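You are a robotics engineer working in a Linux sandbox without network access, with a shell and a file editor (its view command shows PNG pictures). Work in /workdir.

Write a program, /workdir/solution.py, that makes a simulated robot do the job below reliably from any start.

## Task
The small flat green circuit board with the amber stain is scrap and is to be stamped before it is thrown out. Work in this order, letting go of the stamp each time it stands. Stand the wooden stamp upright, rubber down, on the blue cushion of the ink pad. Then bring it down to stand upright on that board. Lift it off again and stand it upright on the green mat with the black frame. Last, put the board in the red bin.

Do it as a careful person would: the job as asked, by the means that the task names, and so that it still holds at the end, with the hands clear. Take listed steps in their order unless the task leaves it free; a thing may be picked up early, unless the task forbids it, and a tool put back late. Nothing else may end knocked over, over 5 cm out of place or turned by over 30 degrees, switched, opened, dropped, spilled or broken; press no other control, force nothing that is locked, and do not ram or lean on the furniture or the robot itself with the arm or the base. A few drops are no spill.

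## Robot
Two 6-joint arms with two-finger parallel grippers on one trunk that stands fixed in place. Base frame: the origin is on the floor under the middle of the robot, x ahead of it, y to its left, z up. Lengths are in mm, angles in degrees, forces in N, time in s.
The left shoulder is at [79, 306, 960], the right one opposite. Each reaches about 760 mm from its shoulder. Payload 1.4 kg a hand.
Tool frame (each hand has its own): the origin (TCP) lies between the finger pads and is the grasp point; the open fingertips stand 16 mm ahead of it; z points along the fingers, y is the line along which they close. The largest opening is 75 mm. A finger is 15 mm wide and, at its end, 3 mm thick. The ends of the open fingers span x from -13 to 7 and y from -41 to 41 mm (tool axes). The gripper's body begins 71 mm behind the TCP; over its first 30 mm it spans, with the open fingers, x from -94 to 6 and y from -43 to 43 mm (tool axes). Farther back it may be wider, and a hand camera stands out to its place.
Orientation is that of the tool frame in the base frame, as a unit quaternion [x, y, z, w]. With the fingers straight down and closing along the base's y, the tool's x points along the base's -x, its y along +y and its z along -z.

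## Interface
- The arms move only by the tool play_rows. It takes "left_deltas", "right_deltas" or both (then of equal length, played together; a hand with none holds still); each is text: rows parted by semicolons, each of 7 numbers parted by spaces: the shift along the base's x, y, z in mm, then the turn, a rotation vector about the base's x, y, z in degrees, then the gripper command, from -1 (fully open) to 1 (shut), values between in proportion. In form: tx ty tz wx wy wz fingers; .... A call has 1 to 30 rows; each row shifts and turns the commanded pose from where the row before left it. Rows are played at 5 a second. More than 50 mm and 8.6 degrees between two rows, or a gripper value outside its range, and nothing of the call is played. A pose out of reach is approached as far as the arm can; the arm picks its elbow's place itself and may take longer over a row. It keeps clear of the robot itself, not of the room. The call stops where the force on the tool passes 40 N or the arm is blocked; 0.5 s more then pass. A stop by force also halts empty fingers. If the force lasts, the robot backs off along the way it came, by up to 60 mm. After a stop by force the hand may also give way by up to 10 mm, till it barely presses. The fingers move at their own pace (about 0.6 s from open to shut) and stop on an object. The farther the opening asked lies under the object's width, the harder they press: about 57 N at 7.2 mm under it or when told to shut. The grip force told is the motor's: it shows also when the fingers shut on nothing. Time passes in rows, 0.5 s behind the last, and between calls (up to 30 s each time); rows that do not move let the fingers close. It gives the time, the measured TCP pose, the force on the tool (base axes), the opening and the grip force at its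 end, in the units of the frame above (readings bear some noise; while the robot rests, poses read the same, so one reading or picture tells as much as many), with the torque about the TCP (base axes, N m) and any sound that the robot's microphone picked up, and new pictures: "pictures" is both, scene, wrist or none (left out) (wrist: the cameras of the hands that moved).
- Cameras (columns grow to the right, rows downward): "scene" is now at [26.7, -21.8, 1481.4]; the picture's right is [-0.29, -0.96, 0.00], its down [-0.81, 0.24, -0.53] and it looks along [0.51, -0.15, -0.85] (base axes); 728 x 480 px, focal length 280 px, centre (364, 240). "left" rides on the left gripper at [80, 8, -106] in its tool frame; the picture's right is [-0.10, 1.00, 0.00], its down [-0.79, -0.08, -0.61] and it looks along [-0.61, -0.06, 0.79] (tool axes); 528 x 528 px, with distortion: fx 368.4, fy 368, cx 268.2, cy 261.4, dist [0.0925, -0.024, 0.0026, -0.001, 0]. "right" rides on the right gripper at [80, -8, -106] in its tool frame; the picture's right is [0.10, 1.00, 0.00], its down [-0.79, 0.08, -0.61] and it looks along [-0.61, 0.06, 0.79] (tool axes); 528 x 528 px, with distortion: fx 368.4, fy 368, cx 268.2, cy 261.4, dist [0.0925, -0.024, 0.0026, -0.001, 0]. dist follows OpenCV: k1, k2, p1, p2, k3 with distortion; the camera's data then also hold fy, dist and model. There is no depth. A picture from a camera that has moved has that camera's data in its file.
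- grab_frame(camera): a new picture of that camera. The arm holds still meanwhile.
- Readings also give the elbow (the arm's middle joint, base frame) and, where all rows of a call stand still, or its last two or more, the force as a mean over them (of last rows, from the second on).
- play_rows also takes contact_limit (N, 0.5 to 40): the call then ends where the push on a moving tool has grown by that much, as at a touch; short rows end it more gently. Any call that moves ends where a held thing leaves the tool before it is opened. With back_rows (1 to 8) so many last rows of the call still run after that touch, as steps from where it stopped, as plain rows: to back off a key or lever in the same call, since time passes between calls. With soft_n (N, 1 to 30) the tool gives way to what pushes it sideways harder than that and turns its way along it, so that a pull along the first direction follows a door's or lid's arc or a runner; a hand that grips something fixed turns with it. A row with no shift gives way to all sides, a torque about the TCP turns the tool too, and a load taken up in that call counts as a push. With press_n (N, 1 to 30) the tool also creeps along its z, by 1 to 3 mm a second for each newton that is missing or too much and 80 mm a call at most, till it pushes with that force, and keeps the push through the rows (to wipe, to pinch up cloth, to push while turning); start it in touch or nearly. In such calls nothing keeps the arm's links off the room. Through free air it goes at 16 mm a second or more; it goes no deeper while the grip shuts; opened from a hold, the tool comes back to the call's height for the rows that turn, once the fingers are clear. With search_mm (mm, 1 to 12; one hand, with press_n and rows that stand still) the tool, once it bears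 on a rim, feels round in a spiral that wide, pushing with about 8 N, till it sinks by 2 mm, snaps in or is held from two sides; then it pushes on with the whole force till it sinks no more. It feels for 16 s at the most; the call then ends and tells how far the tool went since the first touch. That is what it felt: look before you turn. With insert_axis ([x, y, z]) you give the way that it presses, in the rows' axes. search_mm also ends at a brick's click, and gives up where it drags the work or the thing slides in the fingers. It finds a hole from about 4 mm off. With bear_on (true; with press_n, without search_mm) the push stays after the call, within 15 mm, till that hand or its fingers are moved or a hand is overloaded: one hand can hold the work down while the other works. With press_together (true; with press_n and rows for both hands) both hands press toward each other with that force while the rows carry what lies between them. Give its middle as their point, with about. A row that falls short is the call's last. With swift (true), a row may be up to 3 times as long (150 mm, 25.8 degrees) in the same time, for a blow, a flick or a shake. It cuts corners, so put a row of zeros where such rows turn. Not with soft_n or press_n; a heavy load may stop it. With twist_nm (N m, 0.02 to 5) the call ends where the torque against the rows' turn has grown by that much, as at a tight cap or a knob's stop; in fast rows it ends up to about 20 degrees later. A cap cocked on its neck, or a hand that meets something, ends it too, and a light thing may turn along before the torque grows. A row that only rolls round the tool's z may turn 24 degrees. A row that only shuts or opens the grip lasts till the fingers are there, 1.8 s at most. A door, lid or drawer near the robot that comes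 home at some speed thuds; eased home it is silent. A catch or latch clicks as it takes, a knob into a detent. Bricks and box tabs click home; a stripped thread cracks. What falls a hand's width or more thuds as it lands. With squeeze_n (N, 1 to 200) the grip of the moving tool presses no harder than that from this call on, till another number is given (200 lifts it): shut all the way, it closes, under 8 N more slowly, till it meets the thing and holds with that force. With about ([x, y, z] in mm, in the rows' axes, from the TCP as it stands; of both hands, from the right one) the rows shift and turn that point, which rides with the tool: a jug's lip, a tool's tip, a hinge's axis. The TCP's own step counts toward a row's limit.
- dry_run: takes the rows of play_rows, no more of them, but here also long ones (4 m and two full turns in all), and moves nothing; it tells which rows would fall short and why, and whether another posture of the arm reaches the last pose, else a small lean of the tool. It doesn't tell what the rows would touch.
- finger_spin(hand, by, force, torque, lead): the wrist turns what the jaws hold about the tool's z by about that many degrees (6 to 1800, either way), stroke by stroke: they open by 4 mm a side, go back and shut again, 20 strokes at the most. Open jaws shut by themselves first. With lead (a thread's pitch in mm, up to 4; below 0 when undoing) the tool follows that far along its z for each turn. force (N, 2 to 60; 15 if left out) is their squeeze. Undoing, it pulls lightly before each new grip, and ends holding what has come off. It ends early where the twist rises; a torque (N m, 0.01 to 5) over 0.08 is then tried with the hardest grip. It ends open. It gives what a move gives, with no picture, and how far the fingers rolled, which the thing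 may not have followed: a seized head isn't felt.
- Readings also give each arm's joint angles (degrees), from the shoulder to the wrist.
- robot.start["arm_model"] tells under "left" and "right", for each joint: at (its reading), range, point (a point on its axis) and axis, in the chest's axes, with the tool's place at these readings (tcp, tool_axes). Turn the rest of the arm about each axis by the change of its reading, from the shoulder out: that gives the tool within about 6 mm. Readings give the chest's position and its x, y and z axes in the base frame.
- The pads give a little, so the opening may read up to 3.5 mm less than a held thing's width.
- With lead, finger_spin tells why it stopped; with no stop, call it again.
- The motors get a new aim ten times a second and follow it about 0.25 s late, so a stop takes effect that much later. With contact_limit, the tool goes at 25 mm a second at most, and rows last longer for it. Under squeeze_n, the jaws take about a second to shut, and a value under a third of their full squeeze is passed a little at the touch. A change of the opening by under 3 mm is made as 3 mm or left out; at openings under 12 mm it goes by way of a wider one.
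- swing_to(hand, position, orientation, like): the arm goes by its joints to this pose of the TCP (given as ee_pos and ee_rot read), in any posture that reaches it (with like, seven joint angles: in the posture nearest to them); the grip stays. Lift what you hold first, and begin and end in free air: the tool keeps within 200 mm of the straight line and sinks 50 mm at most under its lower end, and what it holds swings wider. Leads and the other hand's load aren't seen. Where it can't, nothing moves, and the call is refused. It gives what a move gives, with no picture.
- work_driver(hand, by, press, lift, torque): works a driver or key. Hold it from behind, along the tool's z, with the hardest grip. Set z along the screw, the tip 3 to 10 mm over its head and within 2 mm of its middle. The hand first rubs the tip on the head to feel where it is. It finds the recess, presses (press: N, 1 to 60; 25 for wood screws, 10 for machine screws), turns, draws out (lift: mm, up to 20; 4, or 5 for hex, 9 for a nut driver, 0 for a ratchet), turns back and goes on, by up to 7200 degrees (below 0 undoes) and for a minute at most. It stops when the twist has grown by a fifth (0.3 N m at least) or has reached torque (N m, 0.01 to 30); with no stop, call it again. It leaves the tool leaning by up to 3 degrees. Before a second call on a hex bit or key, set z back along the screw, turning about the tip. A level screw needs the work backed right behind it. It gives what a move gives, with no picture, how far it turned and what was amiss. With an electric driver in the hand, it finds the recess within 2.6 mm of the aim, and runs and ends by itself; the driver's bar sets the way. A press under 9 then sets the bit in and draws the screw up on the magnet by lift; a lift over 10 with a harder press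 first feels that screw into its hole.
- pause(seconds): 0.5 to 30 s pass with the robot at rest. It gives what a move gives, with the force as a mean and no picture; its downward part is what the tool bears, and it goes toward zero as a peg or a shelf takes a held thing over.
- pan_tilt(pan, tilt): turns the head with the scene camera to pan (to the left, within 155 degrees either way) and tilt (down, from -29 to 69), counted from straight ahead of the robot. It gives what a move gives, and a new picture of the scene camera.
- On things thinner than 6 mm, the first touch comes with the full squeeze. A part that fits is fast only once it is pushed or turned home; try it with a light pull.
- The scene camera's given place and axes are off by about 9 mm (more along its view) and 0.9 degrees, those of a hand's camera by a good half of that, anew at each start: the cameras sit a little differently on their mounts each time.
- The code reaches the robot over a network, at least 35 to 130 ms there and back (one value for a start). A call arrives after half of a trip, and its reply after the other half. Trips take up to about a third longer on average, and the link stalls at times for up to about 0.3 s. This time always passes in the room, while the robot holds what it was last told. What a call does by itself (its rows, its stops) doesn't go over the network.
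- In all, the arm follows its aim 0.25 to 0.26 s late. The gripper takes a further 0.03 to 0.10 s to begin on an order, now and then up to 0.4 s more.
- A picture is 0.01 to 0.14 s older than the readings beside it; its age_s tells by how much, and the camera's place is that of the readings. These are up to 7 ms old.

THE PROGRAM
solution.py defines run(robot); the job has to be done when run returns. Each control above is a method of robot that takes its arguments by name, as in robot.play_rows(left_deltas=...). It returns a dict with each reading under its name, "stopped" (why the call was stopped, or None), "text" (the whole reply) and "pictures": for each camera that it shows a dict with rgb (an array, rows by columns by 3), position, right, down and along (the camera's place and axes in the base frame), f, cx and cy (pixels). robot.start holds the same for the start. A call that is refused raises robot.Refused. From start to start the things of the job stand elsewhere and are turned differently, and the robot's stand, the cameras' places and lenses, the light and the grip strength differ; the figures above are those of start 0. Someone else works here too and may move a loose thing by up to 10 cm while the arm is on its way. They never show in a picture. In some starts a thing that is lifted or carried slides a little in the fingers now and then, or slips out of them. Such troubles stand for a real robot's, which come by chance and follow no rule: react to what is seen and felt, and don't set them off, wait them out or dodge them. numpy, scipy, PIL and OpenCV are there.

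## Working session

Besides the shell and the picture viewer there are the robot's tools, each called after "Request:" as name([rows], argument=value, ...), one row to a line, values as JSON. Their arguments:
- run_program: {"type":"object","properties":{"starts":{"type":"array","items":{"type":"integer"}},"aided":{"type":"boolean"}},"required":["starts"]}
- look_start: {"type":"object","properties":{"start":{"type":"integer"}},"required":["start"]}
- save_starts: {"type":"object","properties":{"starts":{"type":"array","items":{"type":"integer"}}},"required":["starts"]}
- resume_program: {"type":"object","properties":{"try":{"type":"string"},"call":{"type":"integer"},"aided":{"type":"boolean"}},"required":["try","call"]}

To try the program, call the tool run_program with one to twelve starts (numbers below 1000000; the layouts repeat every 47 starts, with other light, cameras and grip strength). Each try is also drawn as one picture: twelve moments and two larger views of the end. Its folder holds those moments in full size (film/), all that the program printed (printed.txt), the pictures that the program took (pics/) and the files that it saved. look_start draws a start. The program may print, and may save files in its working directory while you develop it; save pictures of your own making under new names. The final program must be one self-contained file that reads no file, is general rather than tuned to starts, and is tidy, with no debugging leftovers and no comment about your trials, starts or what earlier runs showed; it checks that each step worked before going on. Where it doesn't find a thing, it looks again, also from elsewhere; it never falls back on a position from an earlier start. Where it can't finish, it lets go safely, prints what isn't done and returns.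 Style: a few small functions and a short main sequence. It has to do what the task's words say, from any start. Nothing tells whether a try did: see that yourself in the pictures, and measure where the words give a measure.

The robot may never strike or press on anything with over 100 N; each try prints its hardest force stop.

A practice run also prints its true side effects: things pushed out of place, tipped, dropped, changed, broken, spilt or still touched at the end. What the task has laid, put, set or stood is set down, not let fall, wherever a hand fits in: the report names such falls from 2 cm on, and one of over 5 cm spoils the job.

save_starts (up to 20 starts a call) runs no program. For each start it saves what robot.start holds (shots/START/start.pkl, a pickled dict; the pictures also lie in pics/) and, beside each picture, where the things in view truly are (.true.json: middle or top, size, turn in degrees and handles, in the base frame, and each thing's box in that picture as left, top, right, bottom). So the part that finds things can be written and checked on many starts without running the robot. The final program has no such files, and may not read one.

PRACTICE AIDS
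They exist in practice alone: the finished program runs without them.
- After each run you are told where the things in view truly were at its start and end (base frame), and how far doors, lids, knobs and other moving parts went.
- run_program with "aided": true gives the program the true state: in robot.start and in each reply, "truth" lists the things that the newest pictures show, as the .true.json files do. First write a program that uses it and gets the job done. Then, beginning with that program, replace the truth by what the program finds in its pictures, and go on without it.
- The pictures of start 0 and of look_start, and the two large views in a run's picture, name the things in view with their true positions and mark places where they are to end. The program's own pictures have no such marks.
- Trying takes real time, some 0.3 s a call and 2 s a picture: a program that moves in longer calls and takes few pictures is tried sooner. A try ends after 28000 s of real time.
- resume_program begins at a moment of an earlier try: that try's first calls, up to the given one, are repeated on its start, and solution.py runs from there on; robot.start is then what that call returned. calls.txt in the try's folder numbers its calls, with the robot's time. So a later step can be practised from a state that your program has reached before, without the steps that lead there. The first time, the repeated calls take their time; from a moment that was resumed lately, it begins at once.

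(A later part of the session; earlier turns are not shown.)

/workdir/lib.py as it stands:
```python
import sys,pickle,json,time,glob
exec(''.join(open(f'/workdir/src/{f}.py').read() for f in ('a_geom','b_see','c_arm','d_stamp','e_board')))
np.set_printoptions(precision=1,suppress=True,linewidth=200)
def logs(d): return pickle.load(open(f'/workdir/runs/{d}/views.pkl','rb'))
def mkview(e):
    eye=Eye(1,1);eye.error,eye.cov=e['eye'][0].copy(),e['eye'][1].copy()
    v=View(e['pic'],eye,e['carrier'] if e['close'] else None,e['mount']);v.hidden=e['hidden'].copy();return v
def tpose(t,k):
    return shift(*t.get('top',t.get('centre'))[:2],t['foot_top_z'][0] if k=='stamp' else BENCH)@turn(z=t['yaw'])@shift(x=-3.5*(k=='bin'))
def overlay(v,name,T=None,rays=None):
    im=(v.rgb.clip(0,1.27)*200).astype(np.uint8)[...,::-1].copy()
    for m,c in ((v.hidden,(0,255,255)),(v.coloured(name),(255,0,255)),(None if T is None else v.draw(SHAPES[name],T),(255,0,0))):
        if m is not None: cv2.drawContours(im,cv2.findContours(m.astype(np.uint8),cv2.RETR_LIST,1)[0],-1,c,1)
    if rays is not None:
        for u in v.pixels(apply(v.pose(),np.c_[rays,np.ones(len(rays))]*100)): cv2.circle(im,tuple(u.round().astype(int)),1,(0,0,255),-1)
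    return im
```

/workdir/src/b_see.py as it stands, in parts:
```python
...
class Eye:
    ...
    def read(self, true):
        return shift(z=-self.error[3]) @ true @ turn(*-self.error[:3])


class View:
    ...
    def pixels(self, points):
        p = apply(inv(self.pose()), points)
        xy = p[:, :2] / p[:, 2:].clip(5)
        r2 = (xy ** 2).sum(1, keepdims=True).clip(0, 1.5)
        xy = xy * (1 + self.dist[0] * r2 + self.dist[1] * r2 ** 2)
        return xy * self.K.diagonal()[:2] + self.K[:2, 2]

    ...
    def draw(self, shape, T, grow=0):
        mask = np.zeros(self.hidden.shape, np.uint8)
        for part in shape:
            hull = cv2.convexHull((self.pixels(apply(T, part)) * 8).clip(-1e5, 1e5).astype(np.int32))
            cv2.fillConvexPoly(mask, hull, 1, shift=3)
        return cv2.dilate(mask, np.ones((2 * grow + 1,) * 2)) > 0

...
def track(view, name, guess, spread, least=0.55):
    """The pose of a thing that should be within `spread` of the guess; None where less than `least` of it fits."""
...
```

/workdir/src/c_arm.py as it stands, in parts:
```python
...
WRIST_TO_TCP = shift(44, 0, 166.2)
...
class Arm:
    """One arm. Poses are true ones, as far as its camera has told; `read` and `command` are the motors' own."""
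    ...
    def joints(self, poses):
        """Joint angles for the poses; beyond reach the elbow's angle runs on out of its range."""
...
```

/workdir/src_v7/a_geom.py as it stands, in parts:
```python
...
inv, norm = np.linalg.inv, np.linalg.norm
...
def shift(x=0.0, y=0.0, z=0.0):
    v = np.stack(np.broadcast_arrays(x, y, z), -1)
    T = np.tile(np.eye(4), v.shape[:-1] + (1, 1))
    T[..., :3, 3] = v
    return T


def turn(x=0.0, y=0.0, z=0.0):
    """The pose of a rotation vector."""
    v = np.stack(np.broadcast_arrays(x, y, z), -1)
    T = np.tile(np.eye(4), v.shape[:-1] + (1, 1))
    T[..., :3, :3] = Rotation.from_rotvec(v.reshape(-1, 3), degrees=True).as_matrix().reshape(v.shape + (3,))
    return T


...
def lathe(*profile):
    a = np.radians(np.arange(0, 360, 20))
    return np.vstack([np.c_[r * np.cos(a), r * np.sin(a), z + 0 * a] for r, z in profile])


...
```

```bash
cd /workdir; sed -n '/^  1[67][0-9] /,$p' runs/038_start121/log.txt | grep -v "grip let_go" | cut -c1-200 | sed -n '1,135p'
```

```text
  171 find board hand ov 0.99 [ 357.1 -211.   885. ] yaw 36 lean 0.0 err [2.1 1. ] 2 true z 885.0 tilt 0 [-1.4 -2.5  0.3  3.3]
  board plan ((-1, 1), np.float64(-80.0), -90) inside 39 edge 318 False
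   > 173 follow travel approach [ 272.7 -207.1  949.2] lag [-0.4  1.9  1.3  0.9  0.1 -0.1] F [ 1.2 -0.4  1.1] w 74.9
   * [([355.0, -212.0, 887.0], -146.0, 0, [885.0, 890.0]), ([505.0, -294.0, 907.0], -90.0, 0, [885.0, 929.0])]
  174 find board hand ov 0.99 [ 369.4 -206.3  885. ] yaw 37 lean 0.0 err [14.4  5.7] 3 true z 885.0 tilt 0 [-0.6 -2.2  3.6 -6.8]
   > 176 follow travel approach [ 264.2 -187.1  959.1] lag [-0.7  0.4  1.1  0.1 -0.3  0.5] F [-0.3 -2.2  0.3] w 74.9
   * [([355.0, -212.0, 887.0], -146.0, 0, [885.0, 890.0]), ([505.0, -294.0, 907.0], -90.0, 0, [885.0, 929.0])]
  177 track board hand ov 0.98 [ 370.3 -205.9  885.4] yaw 37 lean 0.2 err [15.3  6.1] 3 true z 885.0 tilt 0 [-0.6 -2.2  3.6 -6.8]
   > 178 follow move settle [ 264.8 -185.2  916.3] lag [-1.1  1.7  2.6  0.4 -0.5  0.5] F [-1.1  0.8  2.2] w 74.9
   * [([355.0, -212.0, 887.0], -146.0, 0, [885.0, 890.0]), ([505.0, -294.0, 907.0], -90.0, 0, [885.0, 929.0])]
   > 179 follow move settle [ 266.1 -187.5  913.6] lag [-0.7  1.   2.2 -0.2 -0.2  0.5] F [-0.9 -0.2  0.5] w 74.9
   * [([355.0, -212.0, 887.0], -146.0, 0, [885.0, 890.0]), ([505.0, -294.0, 907.0], -90.0, 0, [885.0, 929.0])]
  180 track board head ov 0.34  
Setback: the board is not where it was.
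   > 183 follow let_go let_go [ 233.2 -133.3  921.9] lag [ 0.8 -1.8  1.7 -0.6 -0.1  0.5] F [ 0.6 -3.1  0.3] w 74.9
   > 184 follow let_go let_go [ 237.5 -115.3  937.2] lag [-0.1 -1.2 -2.5 -1.2  0.3  0.2] F [ 0.2 -0.6 -1.4] w 74.9
   > 186 follow travel park [ 188.5 -528.9 1083.1] lag [-1.5  1.1 -3.7  0.8  0.8  0. ] F [ 0.4  0.8 -1.7] w 74.9
  in bin False
  188 find stamp head ov 0.77 [ 697.  -101.9  881.8] yaw -4 lean 1.5 err [-1. -4.] -0 true z 888.0 tilt 0 
  188 track stamp head ov 0.76 [ 688.9 -100.9  887.8] yaw -4 lean 0.1 err [-8.1 -2.9] -0 true z 888.0 tilt 0 
   > 190 follow travel sightings [ 436.1 -286.6 1023.6] lag [-2.1 -0.7  0.7 -0.3 -0.1 -0.2] F [-4.4 -0.9 -2.5] w 74.9
  191 find bin hand ov 0.98 [ 507.7 -289.2  884.8] yaw -90 lean 0.1 err [2.7 1.3] -0 true z 885.0 tilt 0 [-0.8 -2.4  1.7  4.9]
   > 193 follow travel sightings [ 308.3 -231.2 1015.8] lag [ 1.5 -0.7 -0.4 -0.  -0.4  0.1] F [ 2.4 -0.1  2.1] w 74.9
  194 find board hand ov 0.99 [ 357.3 -211.3  884.8] yaw 35 lean 0.1 err [2.3 0.7] 1 true z 885.0 tilt 0 [-1.2 -2.4  1.1  3.2]
  board plan ((-1, 1), np.float64(-80.0), -90) inside 38 edge 320 False
   > 196 follow travel approach [ 272.6 -208.8  947.6] lag [-1.1 -0.6 -0.4  0.4  0.5 -0.2] F [ 1.1 -2.4  0.5] w 74.9
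   * [([355.0, -212.0, 887.0], -146.0, 0, [885.0, 890.0]), ([505.0, -294.0, 907.0], -90.0, 0, [885.0, 929.0])]
  197 find board hand ov 0.98 [ 369.  -206.5  884.8] yaw 37 lean 0.1 err [14.   5.5] 3 true z 885.0 tilt 0 [-0.7 -2.1  3.6 -7. ]
   > 199 follow travel approach [ 264.7 -188.4  958.3] lag [ 0.1 -1.3  0.1  0.2 -0.1  0.2] F [-0.5 -3.9  0.2] w 74.9
   * [([355.0, -212.0, 887.0], -146.0, 0, [885.0, 890.0]), ([505.0, -294.0, 907.0], -90.0, 0, [885.0, 929.0])]
  200 track board hand ov 0.99 [ 369.8 -206.5  885. ] yaw 37 lean 0.2 err [14.8  5.5] 3 true z 885.0 tilt 0 [-0.7 -2.1  3.6 -7. ]
   > 201 follow move settle [ 265.  -187.2  916.6] lag [-0.5 -0.3  3.   0.3 -0.2  0.2] F [-0.3 -0.9  1.7] w 74.9
   * [([355.0, -212.0, 887.0], -146.0, 0, [885.0, 890.0]), ([505.0, -294.0, 907.0], -90.0, 0, [885.0, 929.0])]
   > 202 follow move settle [ 264.7 -187.6  912.4] lag [-1.2 -0.9  1.5 -0.2 -0.   0.5] F [ 0.6 -2.5  1.4] w 74.9
   * [([355.0, -212.0, 887.0], -146.0, 0, [885.0, 890.0]), ([505.0, -294.0, 907.0], -90.0, 0, [885.0, 929.0])]
  203 track board head ov 0.34  
Setback: the board is not where it was.
   > 206 follow let_go let_go [ 231.8 -129.7  921.1] lag [ 0.5 -0.5  2.6 -0.5  0.2  0.4] F [ 0.9 -3.7  1.3] w 74.9
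   > 207 follow let_go let_go [ 235.6 -112.5  935.6] lag [-0.8 -0.7 -2.4 -1.1  0.4  0.2] F [ 0.5  0.5 -1.6] w 74.9
   > 209 follow travel park [ 188.3 -529.3 1082.6] lag [-1.7  0.7 -4.4  0.8  0.9  0.2] F [ 1.6  0.2 -2.6] w 74.9
  in bin False
  211 find stamp head ov 0.43 [ 697.  -101.9  881.7] yaw -4 lean 1.5 err [-1. -4.] -0 true z 888.0 tilt 0 
  211 track stamp head ov 0.73 [ 688.8 -100.8  887.8] yaw -4 lean 0.0 err [-8.2 -2.9] -0 true z 888.0 tilt 0 
   > 213 follow travel sightings [ 437.  -287.6 1023.4] lag [-1.1 -1.7  0.3 -0.2 -0.2 -0. ] F [-7.1 -0.9 -5. ] w 74.9
  214 find bin hand ov 0.98 [ 508.2 -288.9  884.8] yaw -90 lean 0.1 err [3.2 1.6] -0 true z 885.0 tilt 0 [-1.  -2.5  1.7  5.1]
   > 216 follow travel sightings [ 309.3 -230.6 1015.3] lag [ 2.6 -0.1 -0.8 -0.2 -0.4  0.1] F [2.7 0.2 2.3] w 74.9
  217 find board hand ov 0.99 [ 357.5 -211.7  884.8] yaw 35 lean 0.1 err [2.5 0.3] 1 true z 885.0 tilt 0 [-1.1 -2.4  1.1  3.6]
  board plan ((-1, 1), np.float64(-80.0), -90) inside 37 edge 320 False
   > 219 follow travel approach [ 272.3 -208.8  947. ] lag [-1.6 -0.4 -0.6  0.5  0.6 -0.1] F [-0.1 -2.9  0.2] w 74.9
   * [([355.0, -212.0, 887.0], -146.0, 0, [885.0, 890.0]), ([505.0, -294.0, 907.0], -90.0, 0, [885.0, 929.0])]
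  220 find board hand ov 0.99 [ 369.1 -206.5  884.8] yaw 37 lean 0.1 err [14.1  5.5] 3 true z 885.0 tilt 0 [-0.7 -2.1  3.6 -6.5]
   > 222 follow travel approach [ 264.5 -187.5  957.7] lag [-0.2 -0.1 -0.  -0.1  0.   0.3] F [-0.3 -3.1  0. ] w 74.9
   * [([355.0, -212.0, 887.0], -146.0, 0, [885.0, 890.0]), ([505.0, -294.0, 907.0], -90.0, 0, [885.0, 929.0])]
  223 track board hand ov 0.99 [ 370.1 -205.9  885.6] yaw 37 lean 0.2 err [15.1  6.1] 3 true z 885.0 tilt 0 [-0.7 -2.1  3.6 -6.5]
   > 224 follow move settle [ 265.1 -185.5  915.5] lag [-0.6  1.1  1.9  0.1 -0.2  0.2] F [-0.2  0.   0.9] w 74.9
   * [([355.0, -212.0, 887.0], -146.0, 0, [885.0, 890.0]), ([505.0, -294.0, 907.0], -90.0, 0, [885.0, 929.0])]
   > 225 follow move settle [ 264.9 -186.2  913.4] lag [-1.3  1.4  1.5  0.1 -0.2  0.4] F [-0.9  0.4  1.6] w 74.9
   * [([355.0, -212.0, 887.0], -146.0, 0, [885.0, 890.0]), ([505.0, -294.0, 907.0], -90.0, 0, [885.0, 929.0])]
  226 track board head ov 0.35 [ 354.9 -215.3  885.5] yaw 34 lean 0.3 err [-0.1 -3.3] 0 true z 885.0 tilt 0 
   > 227 follow move settle [ 306.5 -224.3  907.2] lag [-0.7  1.5 -2.5 -0.1  0.8  0. ] F [-0.7  2.9 -0.8] w 74.9
   * [([355.0, -212.0, 887.0], -146.0, 0, [885.0, 890.0]), ([505.0, -294.0, 907.0], -90.0, 0, [885.0, 929.0])]
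   > 228 follow move settle [ 306.5 -225.5  910.3] lag [-0.8  0.8 -3.1 -0.1  0.8  0.1] F [-0.3  3.6 -1.9] w 74.9
   * [([355.0, -212.0, 887.0], -146.0, 0, [885.0, 890.0]), ([505.0, -294.0, 907.0], -90.0, 0, [885.0, 929.0])]
   > 229 scoop_board bin_board attempt [ 305.4 -227.8  937. ] lag [-2.  -1.4 -5.3 -0.7  1.2  0.1] F [ 0.3  0.2 -2.6] w 3.6
   * [([361.0, -217.0, 916.0], -144.0, 21, [891.0, 942.0]), ([505.0, -294.0, 907.0], -90.0, 0, [885.0, 929.0])]
   > 230 grip scoop_board bin_board [ 305.3 -227.5  937.6] lag [-2.1 -1.1 -4.7 -0.6  1.1 -0.1] F [-0.3  1.2 -2.4] w 3.6
   * [([361.0, -217.0, 917.0], -145.0, 21, [892.0, 942.0]), ([505.0, -294.0, 907.0], -90.0, 0, [885.0, 929.0])]
   > 231 follow move scoop_board [ 306.4 -226.2  982.7] lag [-1.   0.2 -4.6 -0.6  0.9 -0.1] F [-1.   0.8 -2.5] w 3.6
   * [([362.0, -215.0, 962.0], -145.0, 21, [937.0, 987.0]), ([505.0, -294.0, 907.0], -90.0, 0, [885.0, 929.0])]
  232 track board head ov 0.53  
Setback: the board is not in the hand.
   > 235 follow travel let_go [ 307.  -225.3  973.4] lag [-0.4  1.1  1.1  0.4  0.1 -0.2] F [ 0.5 -0.4  0.9] w 3.6
   > 236 follow let_go let_go [ 306.1 -225.8  942.4] lag [-1.3  0.6  0.1  0.7  0.1  0.1] F [-0.2 -0.1  1. ] w 3.6
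   > 239 follow travel park [ 189.7 -529.4 1084.8] lag [-0.3  0.6 -1.7 -0.4  0.2  0.4] F [-1.   1.9 -3.4] w 74.9
  in bin False
  241 find stamp head ov 0.78 [ 696.9 -101.8  881.6] yaw -4 lean 1.4 err [-1.  -4.2] -0 true z 888.0 tilt 0 
  241 track stamp head ov 0.77 [ 688.8 -101.   887.8] yaw -4 lean 0.1 err [-8.2 -3. ] 0 true z 888.0 tilt 0 
   > 243 follow travel sightings [ 435.7 -286.9 1023.7] lag [-2.6 -1.1  1.  -0.5 -0.3 -0.2] F [-4.1 -0.3 -3. ] w 74.9
  244 find bin hand ov 0.98 [ 508.  -288.9  884.8] yaw -90 lean 0.1 err [3.  1.6] -0 true z 885.0 tilt 0 [-0.9 -2.5  1.7  4.9]
   > 246 follow travel sightings [ 299.4 -277.2 1016.4] lag [ 3.  -0.7  0.1 -0.1 -0.8 -0.3] F [2.9 0.5 1.5] w 74.9
  247 find board hand ov 0.99 [ 349.6 -267.4  884.8] yaw 66 lean 0.1 err [2.6 0.6] 1 true z 885.0 tilt 0 [-0.9 -2.4  1.1  3.7]
  board plan None inside 32 edge 318 [ -1.6 -60.    0.2  -0.1  -0.1  -0. ]
   > 249 follow travel slide_board [ 346.3 -267.8  947.2] lag [-3.5 -0.4  0.8  0.1  0.   0.6] F [-3.3 -0.9 -0.8] w 74.9
   > 250 follow move settle [ 349.9 -267.7  934.5] lag [ 0.1 -0.3  3.1  0.1 -0.7  0.6] F [-0.1 -0.4  0.9] w 74.9
   > 251 follow move settle [ 349.6 -267.5  930.9] lag [-0.2 -0.4  2.4  0.1 -0.6  0.7] F [-1.   0.5  0.9] w 74.9
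  252 find board hand ov 0.99 [ 349.8 -268.5  884.8] yaw 66 lean 0.1 err [ 2.8 -0.5] 1 true z 885.0 tilt 0 [-1.3 -2.4  0.7  2.4]
   > 253 follow move touch_down [ 350.2 -267.9  913.1] lag [ 0.2  0.4  3.2  0.1 -0.5  0.7] F [-0.8 -0.4  1.8] w 74.9
   > 254 follow move touch_down [ 350.6 -267.7  904.6] lag [ 0.6  0.6  2.7  0.2 -0.5  0.6] F [-0.1 -0.7  1.5] w 74.9
   > 255 follow move touch_down [ 350.6 -267.6  904.4] lag [ 0.6  0.7  6.5  0.1 -0.5  0.7] F [1.6 0.1 5.1] w 74.9
   > 256 follow move touch_down [ 350.7 -267.3  904.2] lag [ 0.7  1.  10.3  0.1 -0.5  0.7] F [ 2.6 -0.5  8.5] w 74.9
   > 257 follow move touch_down [ 350.7 -267.8  904.1] lag [ 0.7  0.5 14.2  0.2 -0.7  0.7] F [ 3.1  0.1 12.7] w 74.9
  goal slide_board [ 350.  -268.6  905.1] touched at 1.3553008227349892
   > 258 follow slide_board bring_to_edge [ 357.7 -321.9  903.9] lag [ 9.4  6.4 14.   0.6 -2.9  0.6] F [0.6 2.7 8.3] w 74.5
   > 259 follow slide_board bring_to_edge [ 356.1 -328.2  903.7] lag [16.4  5.9 13.8  0.6 -4.3  0.6] F [3.6 3.4 8.9] w 74.5
   > 260 follow slide_board bring_to_edge [ 355.  -329.4  903.4] lag [22.4  4.3 13.5  0.5 -5.6  0.6] F [4.2 1.4 7.6] w 74.9
   > 261 follow slide_board bring_to_edge [ 354.1 -329.   903.4] lag [27.4  3.1 13.5  0.4 -6.6  0.6] F [4.2 1.7 8.7] w 74.9
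   > 262 follow slide_board bring_to_edge [ 349.5 -329.1  903.2] lag [27.8  1.8 13.3  0.3 -6.7  0.7] F [4.8 0.3 6.7] w 74.9
   > 263 follow relax slide_board [ 350.8 -328.3  903.7] lag [ 1.3  0.8  0.5  0.1 -0.6  0.1] F [-1.6  0.4  1.2] w 74.9
   > 264 follow move slide_board [ 347.5 -328.1  943.1] lag [-3.3  0.2 -5.6  0.1  0.8  0.1] F [ 0.6 -0.1 -2.5] w 74.9
   > 266 follow travel sightings [ 299.5 -326.6 1013.8] lag [-0.7  1.2 -5.   0.   0.6  0.2] F [ 0.1  0.1 -2. ] w 74.9
  267 find board hand ov 0.99 [ 352.  -328.6  885. ] yaw 66 lean 0.0 err [2.  1.4] 1 true z 885.0 tilt 0 [-1.2 -2.7  0.6  3.4]
  board plan ((-1, 1), np.float64(-29.999999999999996), 90) inside 33 edge 320 False
   > 269 follow travel approach [ 237.7 -400.1  946.5] lag [-0.6 -0.7 -1.2 -1.1 -0.3  0.4] F [1.2 1.6 1.5] w 74.9
   * [([350.0, -330.0, 887.0], -115.0, 0, [885.0, 890.0]), ([505.0, -294.0, 907.0], -90.0, 0, [885.0, 929.0])]
  270 find board hand ov 0.99 [ 362.3 -323.3  885. ] yaw 64 lean 0.0 err [12.3  6.7] -1 true z 885.0 tilt 0 [-1.2 -1.6 -0.9 -1.8]
   > 272 follow travel approach [ 264.8 -392.9  949.6] lag [-1.8 -1.5 -3.4 -0.5  0.3  0.5] F [-1.3 -3.5 -1.3] w 74.9
   * [([350.0, -330.0, 887.0], -115.0, 0, [885.0, 890.0]), ([505.0, -294.0, 907.0], -90.0, 0, [885.0, 929.0])]
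  273 track board hand ov 0.97 [ 360.7 -322.4  881.5] yaw 65 lean 0.5 err [10.7  7.6] -0 true z 885.0 tilt 0 [-1.2 -1.6 -0.9 -1.8]
   > 274 follow move settle [ 264.  -392.2  906.1] lag [-1.6 -1.2  0.8 -1.1 -0.2  0. ] F [-0.4 -0.5  2.2] w 74.9
   * [([350.0, -330.0, 887.0], -115.0, 0, [885.0, 890.0]), ([505.0, -294.0, 907.0], -90.0, 0, [885.0, 929.0])]
   > 275 follow move settle [ 265.1 -390.5  904.6] lag [-2.  -0.5 -0.  -1.2 -0.1  0.3] F [-1.9  0.7  0.9] w 74.9
   * [([350.0, -330.0, 887.0], -115.0, 0, [885.0, 890.0]), ([505.0, -294.0, 907.0], -90.0, 0, [885.0, 929.0])]
  276 track board head ov 0.96 [ 350.8 -329.9  881.3] yaw 63 lean 0.5 err [0.8 0.1] -2 true z 885.0 tilt 0 
   > 277 follow move settle [ 311.4 -360.4  897.6] lag [-1.8 -2.2 -4.6 -0.7  0.7  0. ] F [ 0.1 -3.3 -1.4] w 74.9
   * [([350.0, -330.0, 887.0], -115.0, 0, [885.0, 890.0]), ([505.0, -294.0, 907.0], -90.0, 0, [885.0, 929.0])]
   > 278 follow move settle [ 312.5 -359.4  903.7] lag [-1.  -2.3 -3.3 -0.9  0.5 -0.1] F [ 1.4 -5.  -1.2] w 74.9
   * [([350.0, -330.0, 887.0], -115.0, 0, [885.0, 890.0]), ([505.0, -294.0, 907.0], -90.0, 0, [885.0, 929.0])]
   > 279 scoop_board bin_board attempt [ 311.3 -356.9  948.8] lag [-2.4 -0.1 -7.2 -0.2  0.6 -0.1] F [ 0.3 -0.5 -2.7] w 3.6
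   * [([358.0, -325.0, 931.0], -113.0, 20, [897.0, 964.0]), ([505.0, -294.0, 907.0], -90.0, 0, [885.0, 929.0])]
   > 280 grip scoop_board bin_board [ 312.1 -358.   950.8] lag [-1.6 -1.2 -5.2 -0.5  0.4  0.1] F [-0.4 -1.1 -2.2] w 3.6
   * [([359.0, -326.0, 933.0], -113.0, 20, [899.0, 966.0]), ([505.0, -294.0, 907.0], -90.0, 0, [885.0, 929.0])]
   > 281 follow move scoop_board [ 311.6 -357.8  995.1] lag [-2.1 -1.  -5.9 -0.2  0.8  0.2] F [ 1.7 -0.1 -2.7] w 3.6
   * [([358.0, -327.0, 976.0], -113.0, 20, [942.0, 1010.0]), ([505.0, -294.0, 907.0], -90.0, 0, [885.0, 929.0])]
  282 track board head ov 0.94 [ 363.7 -332.4  963. ] yaw 67 lean 19.4 err [ 5.7 -5.4] -0 true z 942.0 tilt 20 
  in hand [-7.3  0.   2.3  0.   0.7 -0. ]
   > 284 follow travel approach [ 446.5 -336.7 1059.9] lag [-3.2  0.3 -0.6 -0.4 -0.6  0.1] F [-3.4  3.4 -2.1] w 3.6
  285 find bin hand ov 0.99 [ 510.6 -282.8  884.8] yaw -90 lean 0.1 err [5.6 7.7] -0 true z 885.0 tilt 0 [-1.4 -0.6 -0.7  5.8]
   > 287 follow travel approach [ 450.9 -350.3 1030. ] lag [-1.5  0.6  2.2 -0.4 -0.4  0.2] F [0.  0.4 1.9] w 3.6
  288 track bin hand ov 0.99 [ 511.3 -284.4  884.8] yaw -90 lean 0.2 err [6.3 6.1] -0 true z 885.0 tilt 0 [-1.4 -0.6 -0.7  5.8]
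   > 289 follow move settle [ 452.  -352.  1011.2] lag [-1.5  0.7  3.3 -0.5 -0.7  0.2] F [-1.  -0.1  0.5] w 3.6
   * [([481.0, -308.0, 980.0], -91.0, 32, [930.0, 1030.0]), ([505.0, -294.0, 907.0], -90.0, 0, [885.0, 929.0])]
   > 290 follow move settle [ 453.3 -353.7 1006.6] lag [-1.6 -0.4  1.6 -0.7 -0.7  0.2] F [0.6 0.8 0.2] w 3.6
   * [([482.0, -309.0, 975.0], -91.0, 32, [926.0, 1025.0]), ([505.0, -294.0, 907.0], -90.0, 0, [885.0, 929.0])]
   > 291 follow move touch_down [ 453.4 -353.7  976.8] lag [-1.2 -0.5  1.8 -0.7 -0.7  0.3] F [-0.2 -0.4  1. ] w 3.6
   * [([482.0, -310.0, 946.0], -91.0, 32, [896.0, 995.0]), ([505.0, -294.0, 907.0], -90.0, 0, [885.0, 929.0])]
```

```bash
cd /workdir; cat > t_tmp.py <<'E'
from lib import *
ims=[]
for d,n in (('038_start121',226),('038_start121',232),('038_start121',282),('036_start111',212)):
    e=[e for e in logs(d) if e['n']==n][0]
    v=mkview(e);T=track(v,'board',*e['args'],least=0.1)
    im=overlay(v,'board',T)
    u=v.pixels(T[None,:3,3])[0].astype(int)
    ims.append(cv2.resize(im[u[1]-70:u[1]+110,u[0]-110:u[0]+110],None,fx=3,fy=3,interpolation=cv2.INTER_NEAREST))
cv2.imwrite('/tmp/m.png',np.vstack([np.hstack(ims[:2]),np.hstack(ims[2:])]))
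E
python3 t_tmp.py
```

```text
(no output)
```

View /tmp/m.png

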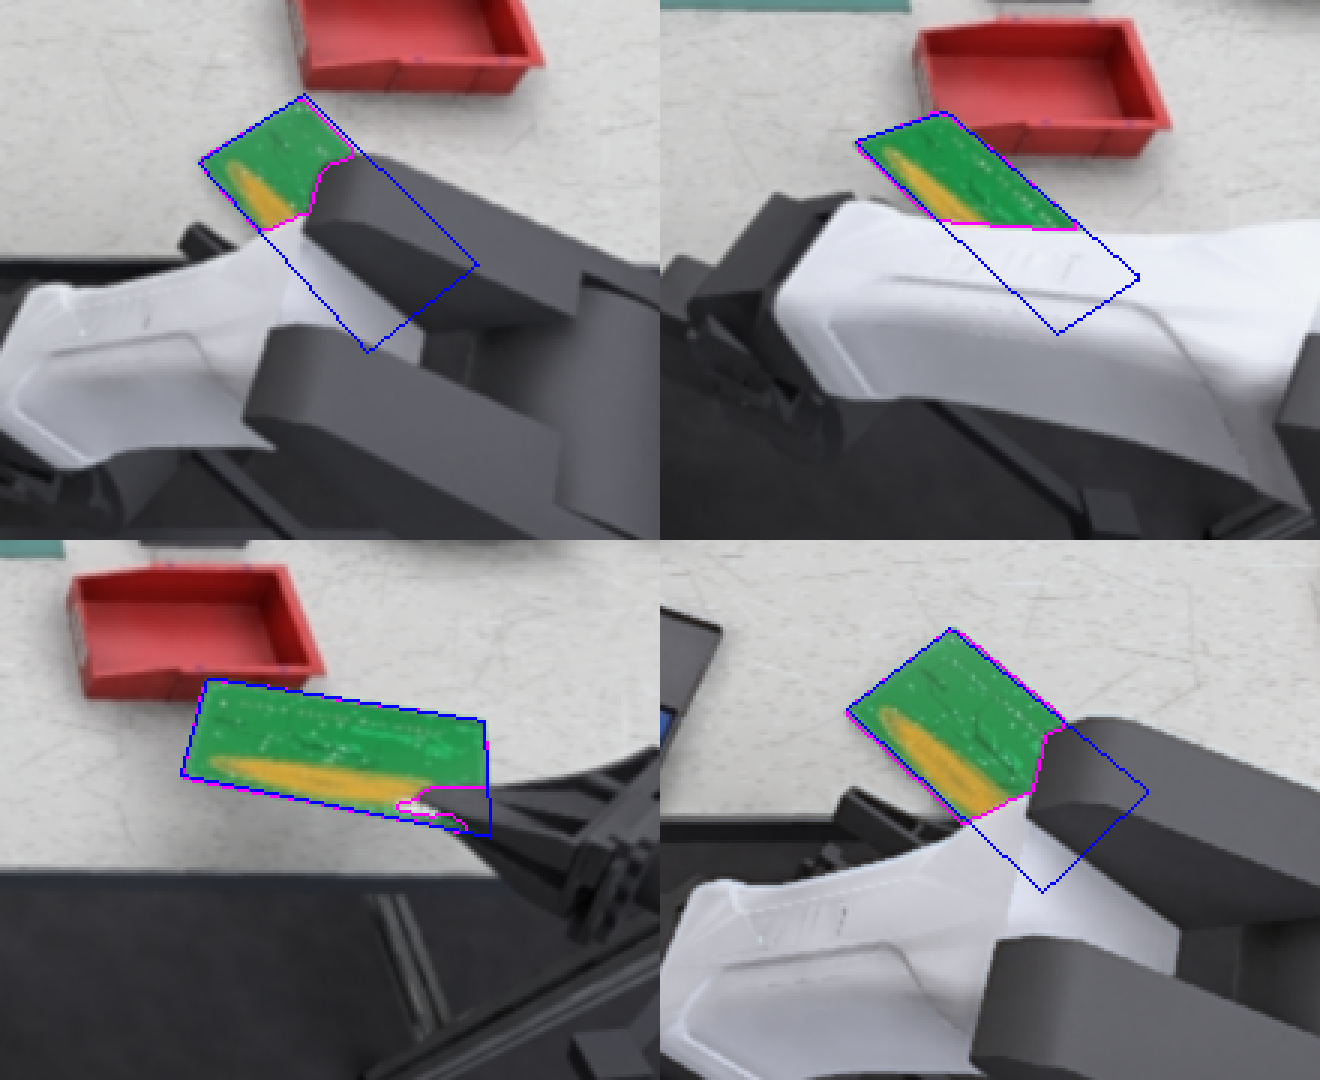

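```bash
cd /workdir; cat > t_tmp.py <<'E'
from lib import *
import re
ims=[]
arm=Arm.__new__(Arm);arm.shoulder=shift(60,-300,960);arm.side=-1
BALL=lathe((0,-1),(.7,-.7),(1,0),(.7,.7),(0,1))
for d,n in (('038_start121',226),('038_start121',232),('038_start121',282),('036_start111',212),('036_start120',202),('036_start110',179)):
    L=logs(d);e=[e for e in L if e['n']==n][0]
    last=[e for e in L if e['n']<n and e['close']][-1]
    txt=open(f'runs/{d}/log.txt').read()
    p=np.array(re.search(r'> %d .*?\[(.*?)\]'%(n-1),txt)[1].split(),float)
    P=last['carrier'].copy();P[:3,3]=p
    q=arm.joints(P)
    E=arm.shoulder @ turn(z=q[0]) @ shift(x=20) @ turn(y=q[1]) @ shift(z=264)
    W=P@inv(WRIST_TO_TCP)
    v=mkview(e)
    im=(v.rgb.clip(0,1.27)*200).astype(np.uint8)[...,::-1].copy()
    for (a,b),c in (((90,60),(0,0,255)),((105,75),(0,255,255))):
        m=v.draw([np.vstack([E[:3,3]+a*BALL,W[:3,3]+b*BALL])],np.eye(4))
        cv2.drawContours(im,cv2.findContours(m.astype(np.uint8),cv2.RETR_LIST,1)[0],-1,c,1)
    for X in (E,W): cv2.circle(im,tuple(v.pixels(X[None,:3,3])[0].astype(int).tolist()),3,(255,0,0),-1)
    ims.append(im[130:,240:])
cv2.imwrite('/tmp/m.png',np.vstack([np.hstack(ims[:3]),np.hstack(ims[3:])]))
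E
python3 t_tmp.py
```

```text
(no output)
```

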